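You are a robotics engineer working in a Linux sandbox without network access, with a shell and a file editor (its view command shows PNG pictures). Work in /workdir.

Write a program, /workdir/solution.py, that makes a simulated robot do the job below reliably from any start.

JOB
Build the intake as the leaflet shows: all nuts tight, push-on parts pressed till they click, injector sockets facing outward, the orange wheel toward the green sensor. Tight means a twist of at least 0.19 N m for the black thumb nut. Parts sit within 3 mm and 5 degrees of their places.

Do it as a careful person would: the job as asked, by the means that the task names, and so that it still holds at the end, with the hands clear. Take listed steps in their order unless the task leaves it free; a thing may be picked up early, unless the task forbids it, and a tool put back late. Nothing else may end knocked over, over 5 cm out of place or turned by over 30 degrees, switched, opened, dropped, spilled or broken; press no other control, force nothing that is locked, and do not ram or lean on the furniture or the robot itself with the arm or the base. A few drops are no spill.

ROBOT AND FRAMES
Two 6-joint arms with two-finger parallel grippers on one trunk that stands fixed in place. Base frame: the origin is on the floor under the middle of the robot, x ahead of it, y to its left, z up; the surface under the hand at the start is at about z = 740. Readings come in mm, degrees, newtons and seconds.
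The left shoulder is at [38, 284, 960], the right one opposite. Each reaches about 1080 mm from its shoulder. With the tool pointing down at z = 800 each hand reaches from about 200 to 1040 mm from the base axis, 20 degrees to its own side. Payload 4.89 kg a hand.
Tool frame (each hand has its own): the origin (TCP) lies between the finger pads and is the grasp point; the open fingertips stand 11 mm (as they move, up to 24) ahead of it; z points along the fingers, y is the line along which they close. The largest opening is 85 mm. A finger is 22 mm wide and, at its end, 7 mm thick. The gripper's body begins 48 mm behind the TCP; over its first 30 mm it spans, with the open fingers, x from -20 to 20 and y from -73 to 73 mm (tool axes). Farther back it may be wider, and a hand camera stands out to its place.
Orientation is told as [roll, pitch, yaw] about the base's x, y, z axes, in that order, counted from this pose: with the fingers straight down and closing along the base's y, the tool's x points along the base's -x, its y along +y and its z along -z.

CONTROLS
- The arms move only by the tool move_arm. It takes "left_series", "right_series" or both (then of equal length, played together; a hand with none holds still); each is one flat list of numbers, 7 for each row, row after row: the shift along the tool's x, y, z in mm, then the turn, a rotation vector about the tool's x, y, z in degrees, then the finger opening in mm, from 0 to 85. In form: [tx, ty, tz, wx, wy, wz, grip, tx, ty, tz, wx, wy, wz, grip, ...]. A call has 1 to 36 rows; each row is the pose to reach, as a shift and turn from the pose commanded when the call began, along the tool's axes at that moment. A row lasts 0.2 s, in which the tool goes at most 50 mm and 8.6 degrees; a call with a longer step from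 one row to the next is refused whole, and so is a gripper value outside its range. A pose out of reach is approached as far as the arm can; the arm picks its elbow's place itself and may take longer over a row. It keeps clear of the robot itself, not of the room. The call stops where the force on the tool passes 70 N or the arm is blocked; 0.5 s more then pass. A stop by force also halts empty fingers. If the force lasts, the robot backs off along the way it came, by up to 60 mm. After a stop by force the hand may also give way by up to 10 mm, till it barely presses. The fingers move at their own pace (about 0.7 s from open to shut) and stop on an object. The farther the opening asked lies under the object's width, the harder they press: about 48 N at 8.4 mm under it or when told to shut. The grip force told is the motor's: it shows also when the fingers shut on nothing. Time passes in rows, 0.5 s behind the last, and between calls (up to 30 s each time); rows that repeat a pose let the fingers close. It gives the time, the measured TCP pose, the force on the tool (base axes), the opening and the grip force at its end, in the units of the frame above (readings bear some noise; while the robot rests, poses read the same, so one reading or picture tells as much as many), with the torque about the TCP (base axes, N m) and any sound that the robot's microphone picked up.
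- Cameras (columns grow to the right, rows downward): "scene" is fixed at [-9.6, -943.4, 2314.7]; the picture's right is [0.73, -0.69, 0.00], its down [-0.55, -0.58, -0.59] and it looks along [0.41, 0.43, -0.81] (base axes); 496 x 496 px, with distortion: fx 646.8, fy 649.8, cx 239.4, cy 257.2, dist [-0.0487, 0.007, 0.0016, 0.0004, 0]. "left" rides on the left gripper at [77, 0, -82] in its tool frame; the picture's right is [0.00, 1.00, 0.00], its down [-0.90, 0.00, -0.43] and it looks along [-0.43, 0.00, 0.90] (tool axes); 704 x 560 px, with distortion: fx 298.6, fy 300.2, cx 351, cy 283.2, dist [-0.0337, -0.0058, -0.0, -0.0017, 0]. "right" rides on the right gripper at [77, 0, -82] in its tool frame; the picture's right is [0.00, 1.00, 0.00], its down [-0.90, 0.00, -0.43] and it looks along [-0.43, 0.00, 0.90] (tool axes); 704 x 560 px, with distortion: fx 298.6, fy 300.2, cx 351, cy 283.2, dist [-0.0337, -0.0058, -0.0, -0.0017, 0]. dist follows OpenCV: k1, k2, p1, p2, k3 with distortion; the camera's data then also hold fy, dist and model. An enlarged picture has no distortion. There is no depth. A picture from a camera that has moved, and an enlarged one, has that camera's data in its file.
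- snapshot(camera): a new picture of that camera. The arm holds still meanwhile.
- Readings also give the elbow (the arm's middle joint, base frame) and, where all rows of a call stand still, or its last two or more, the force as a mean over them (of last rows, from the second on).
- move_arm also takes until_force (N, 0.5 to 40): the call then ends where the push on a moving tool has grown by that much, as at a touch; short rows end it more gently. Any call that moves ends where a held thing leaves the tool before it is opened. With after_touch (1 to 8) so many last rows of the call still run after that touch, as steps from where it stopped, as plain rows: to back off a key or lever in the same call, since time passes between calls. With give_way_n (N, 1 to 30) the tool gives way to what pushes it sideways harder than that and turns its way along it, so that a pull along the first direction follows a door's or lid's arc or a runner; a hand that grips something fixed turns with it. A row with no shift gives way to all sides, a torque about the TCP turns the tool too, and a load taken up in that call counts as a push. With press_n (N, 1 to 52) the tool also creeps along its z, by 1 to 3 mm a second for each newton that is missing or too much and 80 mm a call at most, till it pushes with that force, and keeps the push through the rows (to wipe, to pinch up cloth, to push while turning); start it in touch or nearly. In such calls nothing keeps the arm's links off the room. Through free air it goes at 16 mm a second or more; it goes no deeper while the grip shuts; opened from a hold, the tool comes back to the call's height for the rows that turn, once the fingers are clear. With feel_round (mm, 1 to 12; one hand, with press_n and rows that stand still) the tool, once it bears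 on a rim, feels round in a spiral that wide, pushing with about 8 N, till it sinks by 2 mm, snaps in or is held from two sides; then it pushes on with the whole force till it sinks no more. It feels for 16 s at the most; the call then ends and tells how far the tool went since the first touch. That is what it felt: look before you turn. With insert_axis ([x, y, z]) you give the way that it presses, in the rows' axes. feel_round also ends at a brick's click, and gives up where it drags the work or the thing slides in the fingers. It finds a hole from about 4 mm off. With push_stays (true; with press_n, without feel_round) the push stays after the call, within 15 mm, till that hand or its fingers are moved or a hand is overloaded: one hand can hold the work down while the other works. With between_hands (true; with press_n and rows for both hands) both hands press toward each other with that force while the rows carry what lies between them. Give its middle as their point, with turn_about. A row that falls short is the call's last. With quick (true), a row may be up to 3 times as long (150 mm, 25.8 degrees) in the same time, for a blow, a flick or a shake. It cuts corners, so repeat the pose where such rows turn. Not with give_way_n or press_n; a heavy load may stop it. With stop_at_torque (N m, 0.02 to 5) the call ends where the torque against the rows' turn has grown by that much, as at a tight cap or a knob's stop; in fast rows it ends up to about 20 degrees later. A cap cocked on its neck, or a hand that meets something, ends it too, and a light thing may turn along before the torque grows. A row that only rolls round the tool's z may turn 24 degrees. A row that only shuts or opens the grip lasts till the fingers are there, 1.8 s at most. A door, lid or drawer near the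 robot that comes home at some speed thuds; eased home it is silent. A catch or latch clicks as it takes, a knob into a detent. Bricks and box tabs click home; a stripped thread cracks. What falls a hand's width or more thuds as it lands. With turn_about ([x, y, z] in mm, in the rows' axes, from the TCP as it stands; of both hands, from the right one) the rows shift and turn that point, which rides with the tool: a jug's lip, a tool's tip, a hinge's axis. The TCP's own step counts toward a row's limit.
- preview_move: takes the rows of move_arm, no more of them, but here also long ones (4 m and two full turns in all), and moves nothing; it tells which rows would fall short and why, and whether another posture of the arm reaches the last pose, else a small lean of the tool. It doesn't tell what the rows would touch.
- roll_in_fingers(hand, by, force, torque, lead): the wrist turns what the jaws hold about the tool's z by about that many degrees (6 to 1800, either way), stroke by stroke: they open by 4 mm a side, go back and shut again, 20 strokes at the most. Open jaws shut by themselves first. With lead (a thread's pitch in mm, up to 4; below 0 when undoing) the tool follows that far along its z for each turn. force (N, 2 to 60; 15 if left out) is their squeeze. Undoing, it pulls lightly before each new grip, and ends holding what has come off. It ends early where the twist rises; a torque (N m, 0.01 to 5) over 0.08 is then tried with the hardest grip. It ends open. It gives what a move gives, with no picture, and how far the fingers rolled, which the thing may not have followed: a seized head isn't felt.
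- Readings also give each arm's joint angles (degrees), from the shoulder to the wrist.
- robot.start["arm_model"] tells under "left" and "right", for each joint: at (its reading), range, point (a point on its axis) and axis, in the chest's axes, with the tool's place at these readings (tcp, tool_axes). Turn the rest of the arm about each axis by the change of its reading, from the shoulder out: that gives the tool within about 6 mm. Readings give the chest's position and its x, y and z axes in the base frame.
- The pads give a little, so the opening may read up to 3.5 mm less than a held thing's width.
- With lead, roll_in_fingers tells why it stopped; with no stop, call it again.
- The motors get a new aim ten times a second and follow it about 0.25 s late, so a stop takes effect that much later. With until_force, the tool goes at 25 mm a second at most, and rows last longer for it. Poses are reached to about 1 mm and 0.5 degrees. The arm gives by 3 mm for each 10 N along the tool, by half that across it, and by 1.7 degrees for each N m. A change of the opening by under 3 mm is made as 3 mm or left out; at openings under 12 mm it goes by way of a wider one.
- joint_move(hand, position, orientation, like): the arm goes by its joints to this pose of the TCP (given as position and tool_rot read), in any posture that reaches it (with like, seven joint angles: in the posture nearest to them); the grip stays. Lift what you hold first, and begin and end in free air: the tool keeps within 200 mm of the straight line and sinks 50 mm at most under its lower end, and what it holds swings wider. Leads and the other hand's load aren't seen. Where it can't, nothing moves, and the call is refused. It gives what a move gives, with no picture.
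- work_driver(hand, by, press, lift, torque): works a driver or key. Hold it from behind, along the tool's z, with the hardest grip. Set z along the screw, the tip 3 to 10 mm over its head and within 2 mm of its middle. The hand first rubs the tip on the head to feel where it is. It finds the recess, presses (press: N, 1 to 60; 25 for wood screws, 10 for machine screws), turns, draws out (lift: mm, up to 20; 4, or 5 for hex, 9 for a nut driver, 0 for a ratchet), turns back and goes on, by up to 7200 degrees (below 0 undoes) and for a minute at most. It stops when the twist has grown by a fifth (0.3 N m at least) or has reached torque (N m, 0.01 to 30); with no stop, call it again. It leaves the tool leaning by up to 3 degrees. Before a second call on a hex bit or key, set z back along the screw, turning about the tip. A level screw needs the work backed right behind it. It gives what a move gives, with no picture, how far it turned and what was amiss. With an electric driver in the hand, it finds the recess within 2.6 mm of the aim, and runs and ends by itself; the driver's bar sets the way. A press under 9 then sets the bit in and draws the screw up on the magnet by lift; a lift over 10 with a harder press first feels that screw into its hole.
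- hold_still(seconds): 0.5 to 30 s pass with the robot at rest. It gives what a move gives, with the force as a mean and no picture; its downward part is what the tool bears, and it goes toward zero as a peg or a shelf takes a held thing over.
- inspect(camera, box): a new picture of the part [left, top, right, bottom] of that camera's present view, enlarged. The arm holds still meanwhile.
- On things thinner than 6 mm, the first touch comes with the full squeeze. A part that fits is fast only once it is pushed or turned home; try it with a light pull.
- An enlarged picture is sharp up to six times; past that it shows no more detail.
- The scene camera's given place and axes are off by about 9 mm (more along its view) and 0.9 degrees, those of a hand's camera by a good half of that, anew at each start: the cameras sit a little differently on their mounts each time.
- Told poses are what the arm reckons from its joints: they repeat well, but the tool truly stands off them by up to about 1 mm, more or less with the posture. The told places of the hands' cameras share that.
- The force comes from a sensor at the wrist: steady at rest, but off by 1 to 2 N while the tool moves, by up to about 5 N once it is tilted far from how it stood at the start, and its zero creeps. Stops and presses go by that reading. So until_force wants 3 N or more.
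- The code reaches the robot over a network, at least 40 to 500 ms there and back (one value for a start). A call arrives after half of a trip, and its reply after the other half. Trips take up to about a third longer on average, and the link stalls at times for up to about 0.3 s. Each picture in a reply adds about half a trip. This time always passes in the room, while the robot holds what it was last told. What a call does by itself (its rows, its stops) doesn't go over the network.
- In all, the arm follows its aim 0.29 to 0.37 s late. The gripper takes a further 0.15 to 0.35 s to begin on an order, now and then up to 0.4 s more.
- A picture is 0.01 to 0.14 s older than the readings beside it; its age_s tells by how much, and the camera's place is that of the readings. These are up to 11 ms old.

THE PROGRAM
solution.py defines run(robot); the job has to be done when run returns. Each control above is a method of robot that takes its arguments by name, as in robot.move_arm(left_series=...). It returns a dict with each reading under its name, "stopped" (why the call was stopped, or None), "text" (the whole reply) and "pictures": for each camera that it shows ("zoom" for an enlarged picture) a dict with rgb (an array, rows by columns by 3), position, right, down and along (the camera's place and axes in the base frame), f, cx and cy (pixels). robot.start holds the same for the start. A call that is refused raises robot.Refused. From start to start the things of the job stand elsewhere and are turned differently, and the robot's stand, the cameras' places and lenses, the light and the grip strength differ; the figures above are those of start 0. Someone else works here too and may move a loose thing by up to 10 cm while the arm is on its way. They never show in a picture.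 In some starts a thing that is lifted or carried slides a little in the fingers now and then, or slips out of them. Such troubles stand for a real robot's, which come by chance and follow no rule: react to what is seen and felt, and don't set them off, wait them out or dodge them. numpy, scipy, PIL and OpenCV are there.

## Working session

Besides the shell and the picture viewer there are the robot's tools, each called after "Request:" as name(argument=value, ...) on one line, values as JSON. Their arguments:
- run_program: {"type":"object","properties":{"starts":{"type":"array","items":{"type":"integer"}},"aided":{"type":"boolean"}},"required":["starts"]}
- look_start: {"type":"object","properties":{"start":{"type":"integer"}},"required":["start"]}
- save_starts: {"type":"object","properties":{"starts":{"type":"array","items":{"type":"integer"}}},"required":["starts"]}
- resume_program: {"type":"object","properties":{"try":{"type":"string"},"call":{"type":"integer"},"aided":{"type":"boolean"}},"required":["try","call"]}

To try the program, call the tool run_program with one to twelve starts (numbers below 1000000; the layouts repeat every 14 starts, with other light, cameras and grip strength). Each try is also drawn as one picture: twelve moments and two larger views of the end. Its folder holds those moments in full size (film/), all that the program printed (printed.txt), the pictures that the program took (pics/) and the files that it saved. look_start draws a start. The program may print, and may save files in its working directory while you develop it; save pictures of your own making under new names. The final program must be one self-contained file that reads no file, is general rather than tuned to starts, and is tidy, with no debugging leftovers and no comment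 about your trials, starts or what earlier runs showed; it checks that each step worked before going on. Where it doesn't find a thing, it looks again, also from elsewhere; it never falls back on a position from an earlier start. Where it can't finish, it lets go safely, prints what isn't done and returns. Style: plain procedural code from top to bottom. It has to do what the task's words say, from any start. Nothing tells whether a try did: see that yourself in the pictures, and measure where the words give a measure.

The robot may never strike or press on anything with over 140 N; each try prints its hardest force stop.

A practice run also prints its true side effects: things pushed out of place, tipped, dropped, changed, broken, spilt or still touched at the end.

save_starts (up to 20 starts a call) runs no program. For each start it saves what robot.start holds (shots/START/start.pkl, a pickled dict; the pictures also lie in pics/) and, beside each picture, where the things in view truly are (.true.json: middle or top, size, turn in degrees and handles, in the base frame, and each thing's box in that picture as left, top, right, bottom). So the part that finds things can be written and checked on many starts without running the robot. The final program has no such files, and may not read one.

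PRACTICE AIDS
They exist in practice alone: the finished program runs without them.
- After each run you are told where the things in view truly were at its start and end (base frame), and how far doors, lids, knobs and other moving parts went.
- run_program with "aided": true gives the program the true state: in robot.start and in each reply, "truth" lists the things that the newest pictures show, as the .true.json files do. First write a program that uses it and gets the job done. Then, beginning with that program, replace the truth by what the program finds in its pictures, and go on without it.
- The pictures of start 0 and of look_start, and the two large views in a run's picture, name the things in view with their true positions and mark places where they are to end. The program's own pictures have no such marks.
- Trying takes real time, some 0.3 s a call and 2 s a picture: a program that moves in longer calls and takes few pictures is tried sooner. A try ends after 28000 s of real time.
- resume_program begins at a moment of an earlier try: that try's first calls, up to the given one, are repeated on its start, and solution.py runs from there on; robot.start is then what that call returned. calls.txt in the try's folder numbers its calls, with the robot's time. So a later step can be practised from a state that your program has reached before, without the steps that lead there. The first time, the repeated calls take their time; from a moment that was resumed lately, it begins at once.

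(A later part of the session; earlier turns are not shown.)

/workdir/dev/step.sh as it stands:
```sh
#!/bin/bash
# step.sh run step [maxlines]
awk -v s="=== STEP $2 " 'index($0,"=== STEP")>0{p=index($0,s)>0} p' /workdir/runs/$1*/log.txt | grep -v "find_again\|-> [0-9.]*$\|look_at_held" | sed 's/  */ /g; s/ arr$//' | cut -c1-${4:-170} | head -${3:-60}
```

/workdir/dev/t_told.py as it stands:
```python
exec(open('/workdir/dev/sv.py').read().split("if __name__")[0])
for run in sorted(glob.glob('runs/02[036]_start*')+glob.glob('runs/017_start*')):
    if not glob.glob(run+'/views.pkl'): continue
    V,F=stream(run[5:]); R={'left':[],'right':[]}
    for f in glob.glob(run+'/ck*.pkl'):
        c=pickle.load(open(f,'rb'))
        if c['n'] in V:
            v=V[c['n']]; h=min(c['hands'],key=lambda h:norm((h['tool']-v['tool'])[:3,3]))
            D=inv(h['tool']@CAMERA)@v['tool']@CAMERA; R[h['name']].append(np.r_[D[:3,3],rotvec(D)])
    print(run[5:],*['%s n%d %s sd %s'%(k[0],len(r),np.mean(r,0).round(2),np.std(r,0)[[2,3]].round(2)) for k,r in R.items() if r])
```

```bash
cd /workdir; python dev/t_told.py 2>&1 | tail -50; cat dev/cover.py | head -60; cat dev/lib.py
```

```text
017_start15 l n4 [-0.   -0.4   0.07  0.03  0.02  0.04] sd [0.17 0.08] r n15 [ 0.2  -0.28 -0.05 -0.03 -0.02  0.01] sd [0.13 0.03]
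017_start16 l n1 [-0.52 -0.02  0.01  0.16  0.06  0.08] sd [0. 0.] r n17 [ 0.29 -0.1  -0.08  0.05 -0.06 -0.  ] sd [0.19 0.06]
017_start21 l n5 [-0.02 -0.42  0.07  0.09 -0.03  0.08] sd [0.14 0.06] r n14 [ 0.18 -0.34 -0.3   0.07 -0.01  0.08] sd [0.19 0.03]
017_start22 l n3 [-0.23 -0.    0.12  0.06  0.    0.04] sd [0.13 0.03] r n16 [-0.22 -0.05 -0.11  0.04 -0.04  0.04] sd [0.16 0.03]
017_start24 l n6 [-0.2  -0.03  0.22  0.08  0.    0.05] sd [0.09 0.04] r n13 [-0.32 -0.03 -0.01  0.05 -0.01  0.07] sd [0.15 0.04]
017_start25 l n6 [ 0.02 -0.19  0.15  0.06  0.01 -0.09] sd [0.15 0.04] r n12 [-0.16  0.11 -0.01  0.11  0.05 -0.07] sd [0.16 0.03]
017_start26 l n4 [ 0.4  -0.34  0.18  0.06 -0.01 -0.01] sd [0.19 0.02] r n15 [ 0.13  0.04 -0.03  0.07  0.03  0.  ] sd [0.15 0.03]
017_start27 l n3 [-0.1  -0.08  0.24 -0.02 -0.   -0.01] sd [0.1  0.02] r n16 [-0.06 -0.13  0.06  0.02 -0.05 -0.01] sd [0.13 0.06]
017_start28 l n2 [-0.12 -0.07  0.1   0.06 -0.04 -0.01] sd [0.22 0.03] r n17 [-0.31 -0.15 -0.18  0.1  -0.02  0.03] sd [0.21 0.04]
017_start37 l n7 [ 0.23 -0.44  0.11  0.06  0.03  0.03] sd [0.24 0.04] r n12 [ 0.22 -0.24  0.01  0.03  0.    0.02] sd [0.11 0.04]
020_start29 l n3 [-0.04 -0.56  0.02  0.04  0.   -0.01] sd [0.18 0.04] r n16 [ 0.07 -0.34 -0.03  0.06 -0.02 -0.03] sd [0.17 0.03]
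020_start30 l n1 [ 0.27 -0.61  0.13 -0.04  0.09  0.03] sd [0. 0.] r n18 [-0.24 -0.04 -0.01  0.14  0.04 -0.02] sd [0.13 0.04]
020_start31 r n2 [ 0.29 -0.08 -0.16  0.04 -0.05 -0.03] sd [0.24 0.02]
020_start35 l n5 [-0.14 -0.34  2.47  0.07 -0.01 -0.03] sd [0.41 0.02] r n14 [ 0.16 -1.18 -0.02  0.11  0.   -0.03] sd [0.16 0.04]
020_start39 r n2 [0.28 0.05 0.   0.18 0.03 0.01] sd [0.09 0.02]
020_start41 l n3 [-0.32 -0.47 -0.05  0.02  0.05 -0.02] sd [0.16 0.05] r n16 [-0.19 -0.35 -0.31  0.01 -0.01 -0.04] sd [0.17 0.05]
023_start42 l n2 [ 0.32 -0.21 -0.06  0.03 -0.01  0.01] sd [0.1 0. ] r n17 [ 0.18 -0.06 -0.13  0.08 -0.04  0.02] sd [0.19 0.04]
023_start43 l n1 [ 0.24 -0.79 -0.13  0.12 -0.03  0.05] sd [0. 0.] r n18 [ 0.38 -0.13 -0.25  0.09  0.04  0.07] sd [0.19 0.06]
023_start44 l n1 [ 0.36 -0.5  -0.37  0.04  0.06  0.03] sd [0. 0.] r n18 [-0.3  -0.29 -0.19  0.09  0.02  0.01] sd [0.16 0.04]
023_start46 l n4 [ 0.03 -0.15  0.33  0.07 -0.05  0.11] sd [0.14 0.04] r n15 [-0.23 -0.1  -0.07  0.09 -0.02  0.14] sd [0.17 0.03]
023_start48 r n13 [-0.12  0.07 -0.05  0.03 -0.01  0.01] sd [0.13 0.04]
023_start49 l n4 [ 0.11 -0.41  0.12  0.08  0.01 -0.01] sd [0.05 0.02] r n15 [ 0.28 -0.22 -0.25  0.04  0.   -0.05] sd [0.18 0.03]
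023_start50 l n3 [-0.19  0.07  0.14  0.02  0.08 -0.09] sd [0.12 0.01] r n16 [-0.23 -0.13 -0.24  0.06 -0.03 -0.12] sd [0.19 0.05]
023_start51 l n7 [-0.15 -0.07  0.22  0.02  0.   -0.04] sd [0.08 0.03] r n12 [-0.29  0.04 -0.08  0.03 -0.02 -0.03] sd [0.11 0.04]
023_start52 l n5 [ 0.02 -0.49 -0.01  0.06 -0.09 -0.01] sd [0.15 0.06] r n14 [-0.04 -0.43 -0.32  0.15 -0.07  0.02] sd [0.1  0.07]
023_start53 l n4 [-0.15 -0.36  0.03  0.08 -0.01 -0.03] sd [0.29 0.03] r n6 [-0.18 -0.41 -0.31  0.11 -0.01 -0.01] sd [0.17 0.02]
026_start54 l n5 [ 0.07 -0.15  4.59  0.02 -0.01  0.01] sd [0.2  0.05] r n14 [-0.3  -0.27 -0.27  0.04 -0.08 -0.02] sd [0.2  0.03]
026_start55 l n3 [ 0.07 -0.52  0.12  0.05 -0.    0.05] sd [0.23 0.01] r n16 [ 0.1  -0.3  -0.07  0.05 -0.01 -0.  ] sd [0.2  0.03]
026_start56 l n2 [-0.08 -0.59 -0.08  0.1   0.03 -0.02] sd [0.05 0.03] r n17 [ 0.24 -0.61 -0.27  0.03 -0.    0.  ] sd [0.17 0.02]
026_start57 l n1 [-0.19 -0.14  0.23  0.12  0.04  0.05] sd [0. 0.] r n18 [-0.19 -0.09 -0.14  0.06 -0.01  0.07] sd [0.19 0.04]
026_start58 r n13 [-0.14 -1.27  0.05 -0.01 -0.03 -0.  ] sd [0.19 0.03]
026_start59 l n2 [ 0.13 -0.18 -0.11  0.17 -0.    0.05] sd [0.18 0.03] r n17 [ 0.26 -0.18 -0.04  0.06  0.04  0.07] sd [0.18 0.05]
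026_start60 l n5 [ 0.01 -0.16  0.15  0.06 -0.01  0.01] sd [0.14 0.04] r n12 [-0.11 -0.08  0.09  0.1  -0.01 -0.01] sd [0.14 0.03]
026_start61 l n11 [ 0.08 -0.31  0.06  0.08  0.   -0.01] sd [0.16 0.03] r n8 [ 0.18 -0.4   2.78  0.05 -0.   -0.02] sd [0.14 0.02]
026_start62 l n2 [ 0.07 -0.4   0.29  0.1   0.05  0.05] sd [0.17 0.03] r n17 [ 0.17 -0.12  0.08  0.04  0.05  0.01] sd [0.16 0.05]
026_start63 l n4 [-0.06 -0.49  0.04  0.11 -0.06  0.01] sd [0.22 0.04] r n15 [ 0.14 -0.45 -0.16  0.07  0.01  0.02] sd [0.17 0.04]
# planner coverage: cover.py n_per_case [kind ...]
exec(open('/workdir/dev/lib.py').read())
STEP={'injector':3,'rail':4,'nut':12,'silver trumpet':7,'blue trumpet':8,'cover':11,'grey sensor':14,'green sensor':15,'restrictor':16,'throttle':17,'filter':18}
def load_ck(run,i):
    c=pickle.load(open('/workdir/runs/%s/ck%d.pkl'%(run,i),'rb')); world.clear(); world.update({'bad spots':[],'lost':{},'searches in vain':{}},**{k:c[k] for k in('things','table','wood','hands')}); [h.setdefault('unreached',[]) for h in world['hands']]
def seats_of(i):
    kind,carrier,at=STEPS[i]; return thing_of(carrier)['pose']@pose(at)@spins(15 if kind in ROUND else 180 if kind=='grey sensor' else 360)
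def follow(thing,seats):
    out=''
    for _ in range(5):
        leg=route_for(thing,seats)
        if not leg: return out+'X'
        out+=leg['hand']['name'][0]+'*'*(not any(np.array_equal(leg['hold'],G) for G in holds(thing['kind'])[0]))+'H'*('second' in leg)
        if leg['last']: return out
        thing['pose']=leg['goal']
    return out+'?'
if __name__=='__main__':
  rng=np.random.default_rng(1); runs=['017_start%d'%s for s in (22,26,28,15,24,21,27)]; STEP['injector']=2
  for kind in sys.argv[2:] or STEP:
    for r,rest in zip(RESTS.get(kind,[UPRIGHT]),model(kind)['rests']):
        res=[]; t0=time.process_time()
        for k in range(int(sys.argv[1])):
            i=STEP[kind]+(k%2)*(kind=='nut'); load_ck(runs[k%len(runs)],i)
            thing=[t for t in world['things'] if t['kind']==kind and t['loose']][0]; c=centre_of(thing)*[1,1,0]+TABLE*Z
            while 1:
                T=pose(c+np.r_[rng.uniform(-100,100,2),0],rot(rng.uniform(0,360)*Z))@rest
                if overlap(kind,T,others(thing))<0 and on_table(T[:3,3],30) and clear_of(height_map(others(thing)),apply(T,model(kind)['skin'])+Z,0).all(): break
            thing['pose']=T; s=follow(thing,seats_of(i)); res.append(s+(str(T[:2,3].round()) if 'X' in s else ''))
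        print(kind,r,' '.join(res),'%.1fs'%((time.process_time()-t0)/len(res)),flush=True)
import glob,pickle,time,sys
for f in sorted(glob.glob('/workdir/src/*.py')): exec(compile(open(f).read(),f,'exec'))
np.set_printoptions(precision=2,suppress=True,linewidth=170)
REF={**pickle.load(open('/workdir/data/ref_a.pkl','rb')),**pickle.load(open('/workdir/data/ref_b.pkl','rb'))}
def load(f): return [dict(p,rgb=cv2.imdecode(p['rgb'],1)) for p in pickle.load(open(f,'rb'))]
def sheet(ims,n,f='/workdir/v/a.png'):
    h=max(i.shape[0] for i in ims); w=max(i.shape[1] for i in ims)
    ims=[np.pad(i,((0,h-i.shape[0]),(0,w-i.shape[1]),(0,0))) for i in ims]; ims+=[ims[0]*0]*(-len(ims)%n)
    cv2.imwrite(f,np.vstack([np.hstack(ims[k:k+n]) for k in range(0,len(ims),n)]))
def bright(rgb,g=.7): return np.ascontiguousarray((255*(rgb[...,::-1]/255.)**g).astype('u1'))
def draw(im,view,m,T,col=(0,255,0),known=(),r=12):
    e=visible_edges(m,T,view,known)
    for u,v in project(view,apply(T,e[:,0])): cv2.circle(im,(int(u*16),int(v*16)),r,col,-1,cv2.LINE_AA,4)
import json
world={}
MOUNTS=pickle.load(open('/workdir/data/mounts.pkl','rb'))
NAMES={'red fuel rail':'rail','carbon plenum cover':'cover','short silver trumpet':'silver trumpet','long blue trumpet':'blue trumpet','fuel injector':'injector','black thumb nut':'nut','grey pressure sensor':'grey sensor','green temperature sensor':'green sensor'}
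def truth(n):
    out=[]
    for c in ('scene','left','right'):
        for t in json.load(open(f'/workdir/shots/{n}/pics/000_{c}.true.json'))['things']:
            if not any(norm(np.subtract(t['centre'],o['centre']))<2 for o in out): out.append(t)
    return out
def survey_views(n,tags=('survey',),low=False):
    V=[]
    for p in load(f'/workdir/data/s{n}.pkl'):
        if p['tag'] in tags and (low or p['position'][2]>1050):
            h=p['hand']; v=make_view(p,dict(mount=MOUNTS[n,h])); v['grippers']=[(gripper_pieces(85),v['tool'])]; V.append(v)
    return V
PAL=np.array([(120,190,230),(60,100,130),(0,0,0),(90,80,80),(170,160,160),(255,255,255),(0,0,255),(30,0,110),(255,60,0),(0,160,0),(0,255,255),(0,130,255),(0,150,150),(120,200,120),(90,80,80),(255,0,255)],'u1')
def overlay(v,known,scale=1):
    im=bright(v['rgb'],.8)
    if scale!=1: im=cv2.resize(im,None,fx=scale,fy=scale,interpolation=cv2.INTER_CUBIC); v=dict(v,f=v['f']*scale,centre=(v['centre']+.5)*scale-.5,rgb=im)
    for t in known: draw(im,v,model(t['kind']),t['pose'],known=[k for k in known if k is not t],r=10)
    return im
def crop(v,P,rad,px=280):
    c=project(v,np.array(P,float)); r=rad*v['f']/((P-v['camera'][:3,3])@v['camera'][:3,2]); s=px/2/r
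    M=np.array([[s,0,px/2-s*c[0]],[0,s,px/2-s*c[1]]]); w=dict(v,rgb=cv2.warpAffine(v['rgb'],M,(px,px),flags=cv2.INTER_CUBIC),f=v['f']*s,centre=M@np.r_[v['centre'],1]); w.pop('tone',0)
    w['shades']=cv2.warpAffine(shades(v),M,(px,px),flags=cv2.INTER_NEAREST); return w
```

```bash
cd /workdir; dev/step.sh 026_start58 12 70 260; grep -h "no room" runs/*/log.txt | cut -c1-250; grep -l "no room" runs/*/log.txt
```

```text
 445 1350.9 === STEP 12 nut cpu 174
 445 1350.9 route_for nut[731. 205. 748.]
 445 1350.9 -> leg[right w23 (6, 4, 0) last=True cost8.4]
 445 1350.9 route_for nut[829. 261. 748.]
 445 1350.9 -> leg[left w23 (6, 4, 0) last=True cost8.8]
 446 1355.5 examine nut[731. 205. 748.] leg[right w23 (6, 4, 0) last=True cost8.4]
 449 1359.9 search nut [449] 10 1.66(0.79)@730,205,748/0 1.64(0.80)@730,205,748/0 1.32(0.51)@731,206,748/180 1.26(0.41)@727,206,752/90 1.25(0.41)@727,205,752/91
 449 1359.9 fit nut v [449] q0.80 [-0. -0. -0.] [-0. 0. -1.2]
 449 1359.9 fit nut v [449] q0.79 [-0. 0. -0.] [-0. 0. -2.]
 449 1359.9 -> True
 449 1359.9 route_for nut[730. 205. 748.]
 449 1359.9 -> leg[right w23 (6, 4, 0) last=True cost8.3]
 449 1359.9 pick_up nut[730. 205. 748.] leg[right w23 (6, 4, 0) last=True cost8.3]
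 451 1365.9 fit nut v [451] q0.81 [-0.3 -0. -0. ] [-0. 0. 0.]
 451 1365.9 grasp right nut[730. 205. 747.] [728.9 204.1 767.6]l4 23.20
 453 1371.5 grip 0 -> 23.2 force 58.4
 454 1373.4 insert right base[ 872. -171. 785.] [-16. 168. 66.]l180 4
 454 1373.4 line_up right base[ 872. -171. 785.] [-16. 168. 66.]l180 True
 456 1378.2 fit nut v [456] q0.85 [-1.3 0. -0.5] [-0. 0.8 -0. ]
 456 1378.2 fit nut v [456] q0.85 [-1.4 0. -0.3] [-0. 0.9 0. ]
 457 1378.2 fit base v [457, 456] q0.48 [-0.3 -0.5 0.1] [ 0.2 -0.4 -0.3]
 457 1378.2 start_thread right [888.1 -4.9 831.9]l5
 458 1382.9 . [-0.3 -0.5 11.8] F [-0.4 0.2 -0.4] M [-0.02, -0.06, 0.05] w 23.2
 459 1384.6 . [ 1.2 -1.4 8.1] F [-1.8 -3.2 -0.3] M [-0.01, -0.12, 0.07] w 22.4
 460 1390.3 . [-0.4 2.5 7.9] F [1.8 5.3 1.9] M [0.15, -0.05, 0.12] w 22.0
 461 1391.9 . [-0.5 2.6 7.9] F [3. 3. 0.8] M [0.22, -0.17, 0.08] w 22.0
 462 1393.4 . [-0.5 2.5 7.9] F [ 0.6 12.6 -0.5] M [0.24, -0.06, 0.14] w 22.0
 462 1393.4 -> True
 462 1393.4 tighten right [890.3 -3.5 804.7]l180
 463 1396.8 nearest_hold right nut[890. -1. 820.] [889.8 -1. 804.7]l180 <zip object at 0x7fe6f9f585c0> 8
 463 1396.8 -> [-1.4 -0.4 27.7]l5
 465 1467.7 REPLY roll_in_fingers {'fingers rolled': 1030.0, 'strokes': 7}
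 465 1467.7 . [5.3 2.5 4.7] F [-0.8 -0.3 -0.4] M [0.02, -0.11, 0.05] w 33.2
 466 1533.4 REPLY roll_in_fingers {'fingers rolled': 900.0, 'strokes': 6}
 466 1533.4 . [6.1 2.7 2. ] F [-0.6 -0.5 0.3] M [0.05, -0.1, 0.06] w 33.2
 467 1590.4 REPLY roll_in_fingers {'stopped': 'the arm has no room for the strokes', 'fingers rolled': 3.0, 'strokes': 7}
 467 1590.4 . [1.6 2.7 1.9] F [ 6.9 3.3 -1.1] M [0.12, 0.09, 0.02] w 22.8
 468 1592.7 TROUBLE the right arm did not get through: None
 468 1592.7 === STEP 12 nut cpu 179
 468 1592.7 route_for nut[890. -1. 820.]
 468 1592.7 -> leg[left w23 (6, 4, 0) last=True cost9.7]
 468 1592.7 route_for nut[829. 261. 748.]
 469 1596.2 examine nut[890. -1. 820.] leg[left w23 (6, 4, 0) last=True cost9.7]
 475 1612.1 search nut [475] 0 
 475 1612.1 search nut [474] 0 
 478 1617.7 search nut [475, 478] 0 
 478 1617.7 search nut [477] 0 
 478 1617.7 search_perched nut[890. -1. 820.] (dict,dict) n21 25
 478 1617.7 search nut [475, 478] 13 1.51(0.80)@892,-2,813/0 1.46(0.80)@892,-2,813/0 1.46(0.80)@892,-2,813/0 1.18(0.49)@891,-1,816/124 1.18(0.49)@892,-3,815/46
 478 1617.7 fit nut v [475, 478] q0.80 [-0. -0. -0.] [-0. 0. 1.]
 478 1617.7 fit nut v [475, 478] q0.80 [0. 0. 0.] [ 0. -0. 0.2]
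 478 1617.7 fit nut v [475, 478] q0.80 [-0. 0. 0.] [0. 0. 0.1]
 478 1617.7 -> True
 478 1617.7 route_for nut[892. -2. 813.]
 478 1617.7 -> leg[left w23 (6, 4, 0) last=True cost9.9]
 478 1617.7 pick_up nut[892. -2. 813.] leg[left w23 (6, 4, 0) last=True cost9.9]
 480 1632.5 fit nut v [480] q0.85 [-0. -0. -0.] [-0. 0. -0.]
 480 1632.5 grasp left nut[892. -2. 813.] [890.6 -1.3 833.6]l6 23.20
 482 1638.4 grip 0 -> 22.8 force 58.4
 483 1640.4 REPLY move_arm {'stopped': 'stopped in row 4 (left hand): the held thing left the tool; the commanded pose is now the measured one'}
 483 1640.4 SLIP left at [890.8 -1.2 860.8] rel base [-15.5 169.9 122.2] pick ('nut', [891.0, -1.0, 834.0], 1632.5) w 0.0 44.2 None ['pick_up']
 483 1640.4 TROUBLE the nut slipped out
 483 1640.4 lose nut[892. -2. 841.]
 484 1643.2 === STEP 12 nut cpu 189
 484 1643.2 look_for nut
 491 1669.9 search nut [488, 491] 5 0.82(0.27)@595,3,752/90 0.78(0.21)@595,1,752/90 0.74(0.16)@598,-14,752/90 0.68(0.19)@596,-19,752/89 0.60(0.20)@598,-12,752/90
 491 1669.9 route_for nut[829. 261. 748.]
 491 1669.9 -> leg[left w23 (6, 4, 0) last=True cost8.8]
 491 1669.9 route_for nut[595. 3. 752.]
 491 1669.9 -> leg[right w23 (6, 4, 0) last=False cost9.8]
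 413 1181.3    REPLY roll_in_fingers {'stopped': 'the arm has no room for the strokes', 'fingers rolled': 74.0, 'strokes': 6}
  99  228.5   TROUBLE there is no room for the injector
  99  228.5   TROUBLE there is no room for the injector
  99  228.5   TROUBLE there is no room for the injector
  99  228.5   TROUBLE there is no room for the injector
  99  228.5   TROUBLE there is no room for the injector
  99  228.5   TROUBLE there is no room for the injector
  99  228.5   TROUBLE there is no room for the injector
  99  228.5   TROUBLE there is no room for the injector
  99  228.5   TROUBLE there is no room for the injector
  99  228.5   TROUBLE there is no room for the injector
  99  228.5   TROUBLE there is no room for the injector
  99  228.5   TROUBLE there is no room for the injector
  99  228.5   TROUBLE there is no room for the injector
  99  228.5   TROUBLE there is no room for the injector
  99  228.5   TROUBLE there is no room for the injector
  99  228.5   TROUBLE there is no room for the injector
  99  228.5   TROUBLE there is no room for the injector
  99  228.5   TROUBLE there is no room for the injector
  99  228.5   TROUBLE there is no room for the injector
  99  228.5   TROUBLE there is no room for the injector
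  99  228.5   TROUBLE there is no room for the injector
  99  228.5   TROUBLE there is no room for the injector
  99  228.5   TROUBLE there is no room for the injector
  99  228.5   TROUBLE there is no room for the injector
  99  228.5   TROUBLE there is no room for the injector
  99  228.5   TROUBLE there is no room for the injector
  99  228.5   TROUBLE there is no room for the injector
  99  228.5   TROUBLE there is no room for the injector
  99  228.5   TROUBLE there is no room for the injector
  99  228.5   TROUBLE there is no room for the injector
  99  228.5   TROUBLE there is no room for the injector
  99  228.5   TROUBLE there is no room for the injector
  99  228.5   TROUBLE there is no room for the injector
  99  228.5   TROUBLE there is no room for the injector
  99  228.5   TROUBLE there is no room for the injector
  99  228.5   TROUBLE there is no room for the injector
  99  228.5   TROUBLE there is no room for the injector
  99  228.5   TROUBLE there is no room for the injector
  99  228.5   TROUBLE there is no room for the injector
  99  228.5   TROUBLE there is no room for the injector
  99  228.5   TROUBLE there is no room for the injector
  99  228.5   TROUBLE there is no room for the injector
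  99  228.5   TROUBLE there is no room for the injector
  99  228.5   TROUBLE there is no room for the injector
  99  228.5   TROUBLE there is no room for the injector
  99  228.5   TROUBLE there is no room for the injector
  99  228.5   TROUBLE there is no room for the injector
  99  228.5   TROUBLE there is no room for the injector
  99  228.5   TROUBLE there is no room for the injector
  99  228.5   TROUBLE there is no room for the injector
  99  228.5   TROUBLE there is no room for the injector
  99  228.5   TROUBLE there is no room for the injector
  99  228.5   TROUBLE there is no room for the injector
  99  228.5   TROUBLE there is no room for the injector
  99  228.5   TROUBLE there is no room for the injector
  99  228.5   TROUBLE there is no room for the injector
  99  228.5   TROUBLE there is no room for the injector
  99  228.5   TROUBLE there is no room for the injector
  99  228.5   TROUBLE there is no room for the injector
  99  228.5   TROUBLE there is no room for the injector
  99  228.5   TROUBLE there is no room for the injector
  99  228.5   TROUBLE there is no room for the injector
  99  228.5   TROUBLE there is no room for the injector
  99  228.5   TROUBLE there is no room for the injector
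  99  228.5   TROUBLE there is no room for the injector
  99  228.5   TROUBLE there is no room for the injector
  99  228.5   TROUBLE there is no room for the injector
  99  228.5   TROUBLE there is no room for the injector
  99  228.5   TROUBLE there is no room for the injector
  99  228.5   TROUBLE there is no room for the injector
  99  228.5   TROUBLE there is no room for the injector
  99  228.5   TROUBLE there is no room for the injector
  99  228.5   TROUBLE there is no room for the injector
  99  228.5   TROUBLE there is no room for the injector
  99  228.5   TROUBLE there is no room for the injector
  99  228.5   TROUBLE there is no room for the injector
  99  228.5   TROUBLE there is no room for the injector
  99  228.5   TROUBLE there is no room for the injector
  99  228.5   TROUBLE there is no room for the injector
  99  228.5   TROUBLE there is no room for the injector
  99  228.5   TROUBLE there is no room for the injector
  99  228.5   TROUBLE there is no room for the injector
  99  228.5   TROUBLE there is no room for the injector
  99  228.5   TROUBLE there is no room for the injector
  99  228.5   TROUBLE there is no room for the injector
  99  228.5   TROUBLE there is no room for the injector
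  99  228.5   TROUBLE there is no room for the injector
  99  228.5   TROUBLE there is no room for the injector
  99  228.5   TROUBLE there is no room for the injector
  99  228.5   TROUBLE there is no room for the injector
  99  228.5   TROUBLE there is no room for the injector
  99  228.5   TROUBLE there is no room for the injector
  99  228.5   TROUBLE there is no room for the injector
  99  228.5   TROUBLE there is no room for the injector
  99  228.5   TROUBLE there is no room for the injector
  99  228.5   TROUBLE there is no room for the injector
  99  228.5   TROUBLE there is no room for the injector
  99  228.5   TROUBLE there is no room for the injector
  99  228.5   TROUBLE there is no room for the injector
  99  228.5   TROUBLE there is no room for the injector
  99  228.5   TROUBLE there is no room for the injector
  99  228.5   TROUBLE there is no room for the injector
  99  228.5   TROUBLE there is no room for the injector
  99  228.5   TROUBLE there is no room for the injector
  99  228.5   TROUBLE there is no room for the injector
  99  228.5   TROUBLE there is no room for the injector
  99  228.5   TROUBLE there is no room for the injector
  99  228.5   TROUBLE there is no room for the injector
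  99  228.5   TROUBLE there is no room for the injector
  99  228.5   TROUBLE there is no room for the injector
  99  228.5   TROUBLE there is no room for the injector
  99  228.5   TROUBLE there is no room for the injector
  99  228.5   TROUBLE there is no room for the injector
  99  228.5   TROUBLE there is no room for the injector
  99  228.5   TROUBLE there is no room for the injector
  99  228.5   TROUBLE there is no room for the injector
  99  228.5   TROUBLE there is no room for the injector
  99  228.5   TROUBLE there is no room for the injector
  99  228.5   TROUBLE there is no room for the injector
  99  228.5   TROUBLE there is no room for the injector
  99  228.5   TROUBLE there is no room for the injector
  99  228.5   TROUBLE there is no room for the injector
  99  228.5   TROUBLE there is no room for the injector
  99  228.5   TROUBLE there is no room for the injector
  99  228.5   TROUBLE there is no room for the injector
  99  228.5   TROUBLE there is no room for the injector
  99  228.5   TROUBLE there is no room for the injector
  99  228.5   TROUBLE there is no room for the injector
  99  228.5   TROUBLE there is no room for the injector
  99  228.5   TROUBLE there is no room for the injector
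  99  228.5   TROUBLE there is no room for the injector
  99  228.5   TROUBLE there is no room for the injector
  99  228.5   TROUBLE there is no room for the injector
  99  228.5   TROUBLE there is no room for the injector
  99  228.5   TROUBLE there is no room for the injector
  99  228.5   TROUBLE there is no room for the injector
  99  228.5   TROUBLE there is no room for the injector
  99  228.5   TROUBLE there is no room for the injector
  99  228.5   TROUBLE there is no room for the injector
  99  228.5   TROUBLE there is no room for the injector
  99  228.5   TROUBLE there is no room for the injector
  99  228.5   TROUBLE there is no room for the injector
  99  228.5   TROUBLE there is no room for the injector
  99  228.5   TROUBLE there is no room for the injector
  99  228.5   TROUBLE there is no room for the injector
  99  228.5   TROUBLE there is no room for the injector
  99  228.5   TROUBLE there is no room for the injector
  99  228.5   TROUBLE there is no room for the injector
  99  228.5   TROUBLE there is no room for the injector
  99  228.5   TROUBLE there is no room for the injector
  99  228.5   TROUBLE there is no room for the injector
  99  228.5   TROUBLE there is no room for the injector
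  99  228.5   TROUBLE there is no room for the injector
  99  228.5   TROUBLE there is no room for the injector
  99  228.5   TROUBLE there is no room for the injector
  99  228.5   TROUBLE there is no room for the injector
  99  228.5   TROUBLE there is no room for the injector
  99  228.5   TROUBLE there is no room for the injector
  99  228.5   TROUBLE there is no room for the injector
  99  228.5   TROUBLE there is no room for the injector
  99  228.5   TROUBLE there is no room for the injector
  99  228.5   TROUBLE there is no room for the injector
  99  228.5   TROUBLE there is no room for the injector
  99  228.5   TROUBLE there is no room for the injector
  99  228.5   TROUBLE there is no room for the injector
  99  228.5   TROUBLE there is no room for the injector
  99  228.5   TROUBLE there is no room for the injector
  99  228.5   TROUBLE there is no room for the injector
  99  228.5   TROUBLE there is no room for the injector
  99  228.5   TROUBLE there is no room for the injector
  99  228.5   TROUBLE there is no room for the injector
  99  228.5   TROUBLE there is no room for the injector
  99  228.5   TROUBLE there is no room for the injector
  99  228.5   TROUBLE there is no room for the injector
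  99  228.5   TROUBLE there is no room for the injector
  99  228.5   TROUBLE there is no room for the injector
  99  228.5   TROUBLE there is no room for the injector
  99  228.5   TROUBLE there is no room for the injector
  99  228.5   TROUBLE there is no room for the injector
  99  228.5   TROUBLE there is no room for the injector
  99  228.5   TROUBLE there is no room for the injector
  99  228.5   TROUBLE there is no room for the injector
  99  228.5   TROUBLE there is no room for the injector
  99  228.5   TROUBLE there is no room for the injector
  99  228.5   TROUBLE there is no room for the injector
  99  228.5   TROUBLE there is no room for the injector
< truncated lines 258-262 >
... is no room for the injector
  99  228.5   TROUBLE there is no room for the injector
  99  228.5   TROUBLE there is no room for the injector
  99  228.5   TROUBLE there is no room for the injector
  99  228.5   TROUBLE there is no room for the injector
  99  228.5   TROUBLE there is no room for the injector
  99  228.5   TROUBLE there is no room for the injector
  99  228.5   TROUBLE there is no room for the injector
  99  228.5   TROUBLE there is no room for the injector
  99  228.5   TROUBLE there is no room for the injector
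  99  228.5   TROUBLE there is no room for the injector
  99  228.5   TROUBLE there is no room for the injector
  99  228.5   TROUBLE there is no room for the injector
  99  228.5   TROUBLE there is no room for the injector
  99  228.5   TROUBLE there is no room for the injector
  99  228.5   TROUBLE there is no room for the injector
  99  228.5   TROUBLE there is no room for the injector
  99  228.5   TROUBLE there is no room for the injector
  99  228.5   TROUBLE there is no room for the injector
  99  228.5   TROUBLE there is no room for the injector
  99  228.5   TROUBLE there is no room for the injector
  99  228.5   TROUBLE there is no room for the injector
  99  228.5   TROUBLE there is no room for the injector
  99  228.5   TROUBLE there is no room for the injector
  99  228.5   TROUBLE there is no room for the injector
  99  228.5   TROUBLE there is no room for the injector
  99  228.5   TROUBLE there is no room for the injector
  99  228.5   TROUBLE there is no room for the injector
  99  228.5   TROUBLE there is no room for the injector
  99  228.5   TROUBLE there is no room for the injector
  99  228.5   TROUBLE there is no room for the injector
  99  228.5   TROUBLE there is no room for the injector
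  99  228.5   TROUBLE there is no room for the injector
  99  228.5   TROUBLE there is no room for the injector
  99  228.5   TROUBLE there is no room for the injector
  99  228.5   TROUBLE there is no room for the injector
  99  228.5   TROUBLE there is no room for the injector
 102  242.8   TROUBLE there is no room for the injector
 102  242.8   TROUBLE there is no room for the injector
 102  242.8   TROUBLE there is no room for the injector
 102  242.8   TROUBLE there is no room for the injector
 102  242.8   TROUBLE there is no room for the injector
 102  242.8   TROUBLE there is no room for the injector
 102  242.8   TROUBLE there is no room for the injector
 102  242.8   TROUBLE there is no room for the injector
 102  242.8   TROUBLE there is no room for the injector
 102  242.8   TROUBLE there is no room for the injector
 102  242.8   TROUBLE there is no room for the injector
 102  242.8   TROUBLE there is no room for the injector
 102  242.8   TROUBLE there is no room for the injector
 102  242.8   TROUBLE there is no room for the injector
 102  242.8   TROUBLE there is no room for the injector
 102  242.8   TROUBLE there is no room for the injector
 102  242.8   TROUBLE there is no room for the injector
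 102  242.8   TROUBLE there is no room for the injector
 102  242.8   TROUBLE there is no room for the injector
 102  242.8   TROUBLE there is no room for the injector
 102  242.8   TROUBLE there is no room for the injector
 102  242.8   TROUBLE there is no room for the injector
 102  242.8   TROUBLE there is no room for the injector
 102  242.8   TROUBLE there is no room for the injector
 102  242.8   TROUBLE there is no room for the injector
 102  242.8   TROUBLE there is no room for the injector
 102  242.8   TROUBLE there is no room for the injector
 102  242.8   TROUBLE there is no room for the injector
 102  242.8   TROUBLE there is no room for the injector
 102  242.8   TROUBLE there is no room for the injector
 102  242.8   TROUBLE there is no room for the injector
 102  242.8   TROUBLE there is no room for the injector
 102  242.8   TROUBLE there is no room for the injector
 102  242.8   TROUBLE there is no room for the injector
 102  242.8   TROUBLE there is no room for the injector
 102  242.8   TROUBLE there is no room for the injector
 102  242.8   TROUBLE there is no room for the injector
 102  242.8   TROUBLE there is no room for the injector
 102  242.8   TROUBLE there is no room for the injector
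 102  242.8   TROUBLE there is no room for the injector
 102  242.8   TROUBLE there is no room for the injector
 102  242.8   TROUBLE there is no room for the injector
 102  242.8   TROUBLE there is no room for the injector
 102  242.8   TROUBLE there is no room for the injector
 102  242.8   TROUBLE there is no room for the injector
 102  242.8   TROUBLE there is no room for the injector
 102  242.8   TROUBLE there is no room for the injector
 102  242.8   TROUBLE there is no room for the injector
 102  242.8   TROUBLE there is no room for the injector
 102  242.8   TROUBLE there is no room for the injector
 102  242.8   TROUBLE there is no room for the injector
 102  242.8   TROUBLE there is no room for the injector
 102  242.8   TROUBLE there is no room for the injector
 102  242.8   TROUBLE there is no room for the injector
 102  242.8   TROUBLE there is no room for the injector
 102  242.8   TROUBLE there is no room for the injector
 102  242.8   TROUBLE there is no room for the injector
 102  242.8   TROUBLE there is no room for the injector
 102  242.8   TROUBLE there is no room for the injector
 102  242.8   TROUBLE there is no room for the injector
 102  242.8   TROUBLE there is no room for the injector
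 102  242.8   TROUBLE there is no room for the injector
 102  242.8   TROUBLE there is no room for the injector
 102  242.8   TROUBLE there is no room for the injector
 102  242.8   TROUBLE there is no room for the injector
 102  242.8   TROUBLE there is no room for the injector
 102  242.8   TROUBLE there is no room for the injector
 102  242.8   TROUBLE there is no room for the injector
 102  242.8   TROUBLE there is no room for the injector
 102  242.8   TROUBLE there is no room for the injector
 102  242.8   TROUBLE there is no room for the injector
 102  242.8   TROUBLE there is no room for the injector
 102  242.8   TROUBLE there is no room for the injector
 102  242.8   TROUBLE there is no room for the injector
 102  242.8   TROUBLE there is no room for the injector
 102  242.8   TROUBLE there is no room for the injector
 102  242.8   TROUBLE there is no room for the injector
 102  242.8   TROUBLE there is no room for the injector
 102  242.8   TROUBLE there is no room for the injector
 102  242.8   TROUBLE there is no room for the injector
 102  242.8   TROUBLE there is no room for the injector
 102  242.8   TROUBLE there is no room for the injector
 102  242.8   TROUBLE there is no room for the injector
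 102  242.8   TROUBLE there is no room for the injector
 102  242.8   TROUBLE there is no room for the injector
 102  242.8   TROUBLE there is no room for the injector
 102  242.8   TROUBLE there is no room for the injector
 102  242.8   TROUBLE there is no room for the injector
 102  242.8   TROUBLE there is no room for the injector
 102  242.8   TROUBLE there is no room for the injector
 102  242.8   TROUBLE there is no room for the injector
 102  242.8   TROUBLE there is no room for the injector
 102  242.8   TROUBLE there is no room for the injector
 102  242.8   TROUBLE there is no room for the injector
 102  242.8   TROUBLE there is no room for the injector
 102  242.8   TROUBLE there is no room for the injector
 102  242.8   TROUBLE there is no room for the injector
 102  242.8   TROUBLE there is no room for the injector
 102  242.8   TROUBLE there is no room for the injector
 102  242.8   TROUBLE there is no room for the injector
 102  242.8   TROUBLE there is no room for the injector
 102  242.8   TROUBLE there is no room for the injector
 102  242.8   TROUBLE there is no room for the injector
 102  242.8   TROUBLE there is no room for the injector
 102  242.8   TROUBLE there is no room for the injector
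 102  242.8   TROUBLE there is no room for the injector
 102  242.8   TROUBLE there is no room for the injector
 102  242.8   TROUBLE there is no room for the injector
 102  242.8   TROUBLE there is no room for the injector
 102  242.8   TROUBLE there is no room for the injector
 102  242.8   TROUBLE there is no room for the injector
 102  242.8   TROUBLE there is no room for the injector
 102  242.8   TROUBLE there is no room for the injector
 102  242.8   TROUBLE there is no room for the injector
 102  242.8   TROUBLE there is no room for the injector
 102  242.8   TROUBLE there is no room for the injector
 102  242.8   TROUBLE there is no room for the injector
 102  242.8   TROUBLE there is no room for the injector
 102  242.8   TROUBLE there is no room for the injector
 102  242.8   TROUBLE there is no room for the injector
 102  242.8   TROUBLE there is no room for the injector
 102  242.8   TROUBLE there is no room for the injector
 102  242.8   TROUBLE there is no room for the injector
 102  242.8   TROUBLE there is no room for the injector
 102  242.8   TROUBLE there is no room for the injector
 102  242.8   TROUBLE there is no room for the injector
 102  242.8   TROUBLE there is no room for the injector
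 102  242.8   TROUBLE there is no room for the injector
 102  242.8   TROUBLE there is no room for the injector
 102  242.8   TROUBLE there is no room for the injector
 102  242.8   TROUBLE there is no room for the injector
 102  242.8   TROUBLE there is no room for the injector
 102  242.8   TROUBLE there is no room for the injector
 102  242.8   TROUBLE there is no room for the injector
 102  242.8   TROUBLE there is no room for the injector
 102  242.8   TROUBLE there is no room for the injector
 102  242.8   TROUBLE there is no room for the injector
 102  242.8   TROUBLE there is no room for the injector
 102  242.8   TROUBLE there is no room for the injector
 102  242.8   TROUBLE there is no room for the injector
 102  242.8   TROUBLE there is no room for the injector
 102  242.8   TROUBLE there is no room for the injector
 102  242.8   TROUBLE there is no room for the injector
 102  242.8   TROUBLE there is no room for the injector
 102  242.8   TROUBLE there is no room for the injector
 102  242.8   TROUBLE there is no room for the injector
 102  242.8   TROUBLE there is no room for the injector
 102  242.8   TROUBLE there is no room for the injector
 102  242.8   TROUBLE there is no room for the injector
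 102  242.8   TROUBLE there is no room for the injector
 102  242.8   TROUBLE there is no room for the injector
 102  242.8   TROUBLE there is no room for the injector
 102  242.8   TROUBLE there is no room for the injector
 102  242.8   TROUBLE there is no room for the injector
 102  242.8   TROUBLE there is no room for the injector
 102  242.8   TROUBLE there is no room for the injector
 102  242.8   TROUBLE there is no room for the injector
 102  242.8   TROUBLE there is no room for the injector
 102  242.8   TROUBLE there is no room for the injector
 102  242.8   TROUBLE there is no room for the injector
 102  242.8   TROUBLE there is no room for the injector
 102  242.8   TROUBLE there is no room for the injector
 102  242.8   TROUBLE there is no room for the injector
 102  242.8   TROUBLE there is no room for the injector
 102  242.8   TROUBLE there is no room for the injector
 102  242.8   TROUBLE there is no room for the injector
 102  242.8   TROUBLE there is no room for the injector
 102  242.8   TROUBLE there is no room for the injector
 102  242.8   TROUBLE there is no room for the injector
 102  242.8   TROUBLE there is no room for the injector
 102  242.8   TROUBLE there is no room for the injector
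 102  242.8   TROUBLE there is no room for the injector
 102  242.8   TROUBLE there is no room for the injector
 102  242.8   TROUBLE there is no room for the injector
 102  242.8   TROUBLE there is no room for the injector
 102  242.8   TROUBLE there is no room for the injector
 102  242.8   TROUBLE there is no room for the injector
 102  242.8   TROUBLE there is no room for the injector
 102  242.8   TROUBLE there is no room for the injector
 102  242.8   TROUBLE there is no room for the injector
 102  242.8   TROUBLE there is no room for the injector
 102  242.8   TROUBLE there is no room for the injector
 102  242.8   TROUBLE there is no room for the injector
 102  242.8   TROUBLE there is no room for the injector
 102  242.8   TROUBLE there is no room for the injector
 102  242.8   TROUBLE there is no room for the injector
 102  242.8   TROUBLE there is no room for the injector
 102  242.8   TROUBLE there is no room for the injector
 102  242.8   TROUBLE there is no room for the injector
 102  242.8   TROUBLE there is no room for the injector
 102  242.8   TROUBLE there is no room for the injector
 102  242.8   TROUBLE there is no room for the injector
 102  242.8   TROUBLE there is no room for the injector
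 102  242.8   TROUBLE there is no room for the injector
 102  242.8   TROUBLE there is no room for the injector
 102  242.8   TROUBLE there is no room for the injector
 102  242.8   TROUBLE there is no room for the injector
 102  242.8   TROUBLE there is no room for the injector
 102  242.8   TROUBLE there is no room for the injector
 102  242.8   TROUBLE there is no room for the injector
 102  242.8   TROUBLE there is no room for the injector
 102  242.8   TROUBLE there is no room for the injector
 102  242.8   TROUBLE there is no room for the injector
 102  242.8   TROUBLE there is no room for the injector
 102  242.8   TROUBLE there is no room for the injector
 102  242.8   TROUBLE there is no room for the injector
 102  242.8   TROUBLE there is no room for the injector
 102  242.8   TROUBLE there is no room for the injector
 102  242.8   TROUBLE there is no room for the injector
 102  242.8   TROUBLE there is no room for the injector
 102  242.8   TROUBLE there is no room for the injector
 102  242.8   TROUBLE there is no room for the injector
 102  242.8   TROUBLE there is no room for the injector
 102  242.8   TROUBLE there is no room for the injector
 102  242.8   TROUBLE there is no room for the injector
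 102  242.8   TROUBLE there is no room for the injector
 102  242.8   TROUBLE there is no room for the injector
 102  242.8   TROUBLE there is no room for the injector
 102  242.8   TROUBLE there is no room for the injector
 102  242.8   TROUBLE there is no room for the injector
 102  242.8   TROUBLE there is no room for the injector
 102  242.8   TROUBLE there is no room for the injector
 102  242.8   TROUBLE there is no room for the injector
 102  242.8   TROUBLE there is no room for the injector
 102  242.8   TROUBLE there is no room for the injector
 102  242.8   TROUBLE there is no room for the injector
 102  242.8   TROUBLE there is no room for the injector
 467 1590.4    REPLY roll_in_fingers {'stopped': 'the arm has no room for the strokes', 'fingers rolled': 3.0, 'strokes': 7}
runs/017_start16/log.txt
runs/020_start31/log.txt
runs/020_start39/log.txt
runs/026_start58/log.txt
```

```bash
cd /workdir; for r in 017_start16 020_start30 023_start44; do echo == $r; dev/step.sh $r 12 200 200 | grep -A14 "tighten" | head -24; done; cat dev/x4.py
```

```text
== 017_start16
 410 1141.4 tighten right
 413 1181.3 REPLY roll_in_fingers {'stopped': 'the arm has no room for the strokes', 'fingers rolled': 74.0, 'strokes': 6}
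 413 1181.3 . [0.2 0.3 5. ] F [17.3 8.9 0.6] M [0.17, -0.19, 0.06] w 23.1
 414 1183.3 TROUBLE the right arm did not get through: None
 414 1183.3 === STEP 12 nut cpu 149
 414 1183.3 route_for nut[892. -2. 819.]
 414 1183.3 -> leg[right w23 (6, 4, 0) last=True cost11.5]
 414 1183.3 route_for nut[827. 259. 748.]
 415 1209.0 examine nut[892. -2. 819.] (right) [889.8 -3.2 839. ]l7
 418 1213.3 search nut [418] 1 -0.00@893,3/3
 418 1213.3 search nut [417] 10 1.32@935,23/90 1.14@934,26/91 0.97@937,26/89 0.95@938,26/89 0.93@941,17/89
 420 1219.0 search nut [420] 3 0.58@870,-79/90 0.39@869,-81/180 0.03@932,23/89
 420 1219.0 forget nut[935. 23. 752.]
 420 1219.0 TROUBLE the nut is gone
 420 1219.0 === STEP 12 nut cpu 174
== 020_start30
 413 1134.8 tighten left [889.6 -0. 833.8]l4
 417 1205.3 REPLY roll_in_fingers {'fingers rolled': 1020.0, 'strokes': 7}
 417 1205.3 . [ 2.7 -1.5 5.7] F [0.3 0.1 0.2] M [-0.04, 0.04, -0.01] w 34.4
 418 1269.7 REPLY roll_in_fingers {'fingers rolled': 316.0, 'strokes': 9}
 418 1269.7 . [ 1.3 -1.8 4.7] F [ 0.3 -0.1 0.3] M [-0.01, 0.03, 0.0] w 33.6
 419 1332.7 REPLY roll_in_fingers {'fingers rolled': 364.0, 'strokes': 9}
 419 1332.7 . [ 2.2 -1.9 4.4] F [ 1.1 -0.2 0.4] M [0.02, 0.16, -0.01] w 34.0
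 420 1406.0 REPLY roll_in_fingers {'stopped': 'the twist at the wrist rose to the torque asked for', 'fingers rolled': 383.0, 'strokes': 10}
 420 1406.0 . [ 1.7 -1.6 2.3] F [1.2 0. 0.6] M [-0.01, 0.17, -0.01] w 35.3
 421 1407.8 -> True
 421 1407.8 check_seated left nut[892. -2. 816.] [891.1 -1.4 806.1]l180
 422 1407.8 fit nut v [422] q0.80 [ 0.6 -0.8 -0.3] [ 0.2 0.1 -0. ]
 422 1407.8 fit nut v [422] q0.80 [ 0.7 -0.9 -0.1] [0.7 0.3 0. ]
== 023_start44
 416 1254.8 tighten left [889.3 -0.6 833.6]l4
 420 1330.2 REPLY roll_in_fingers {'fingers rolled': 975.0, 'strokes': 7}
 420 1330.2 . [ 2.6 -1.3 6. ] F [-0.6 1.3 -0.1] M [-0.16, -0.04, -0.01] w 34.1
 421 1390.0 REPLY roll_in_fingers {'fingers rolled': 240.0, 'strokes': 7}
 421 1390.0 . [ 1.1 -0.6 6.5] F [-0.9 1.2 0.5] M [-0.12, -0.1, -0.01] w 33.7
 422 1454.2 REPLY roll_in_fingers {'fingers rolled': 317.0, 'strokes': 9}
 422 1454.2 . [ 1.1 -1.7 5.3] F [-0.6 1.4 0.2] M [-0.14, -0.05, 0.0] w 34.1
 423 1522.4 REPLY roll_in_fingers {'fingers rolled': 436.0, 'strokes': 9}
 423 1522.4 . [ 1.7 -0.9 4.4] F [-1.2 1.2 0.4] M [-0.11, -0.13, 0.02] w 33.7
 424 1546.6 REPLY roll_in_fingers {'stopped': 'the twist at the wrist rose to the torque asked for', 'fingers rolled': 40.0, 'strokes': 5}
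 424 1546.6 . [ 1.3 -1.1 3.6] F [-0.7 0.9 0.4] M [-0.07, -0.07, 0.02] w 35.2
 425 1548.3 -> True
 425 1548.3 check_seated left nut[893. -2. 817.] [891.2 -1.8 805.9]l180
 426 1548.3 fit nut v [426] q0.81 [ 0.4 -0.2 0.2] [ 0.1 0.1 -0. ]
 426 1548.3 fit nut v [426] q0.81 [ 0.4 -0.3 0.6] [-0. 0. -0.]

# experiment: nuts are held with a 15 degree lean
_carry = carry
def carry(options, goals, maps, most_lean):
    if _D['stack'][-1:] == ['route_for'] and _D['step'] in (12, 13):
        return _carry([o for o in options if 14 < lean(o['hold']) < 16], goals, maps, 20)
    return _carry(options, goals, maps, most_lean)
_hfa = holds_from_above
def holds_from_above(hand, kind, most_lean): return _hfa(hand, kind, max(most_lean, 17))
```

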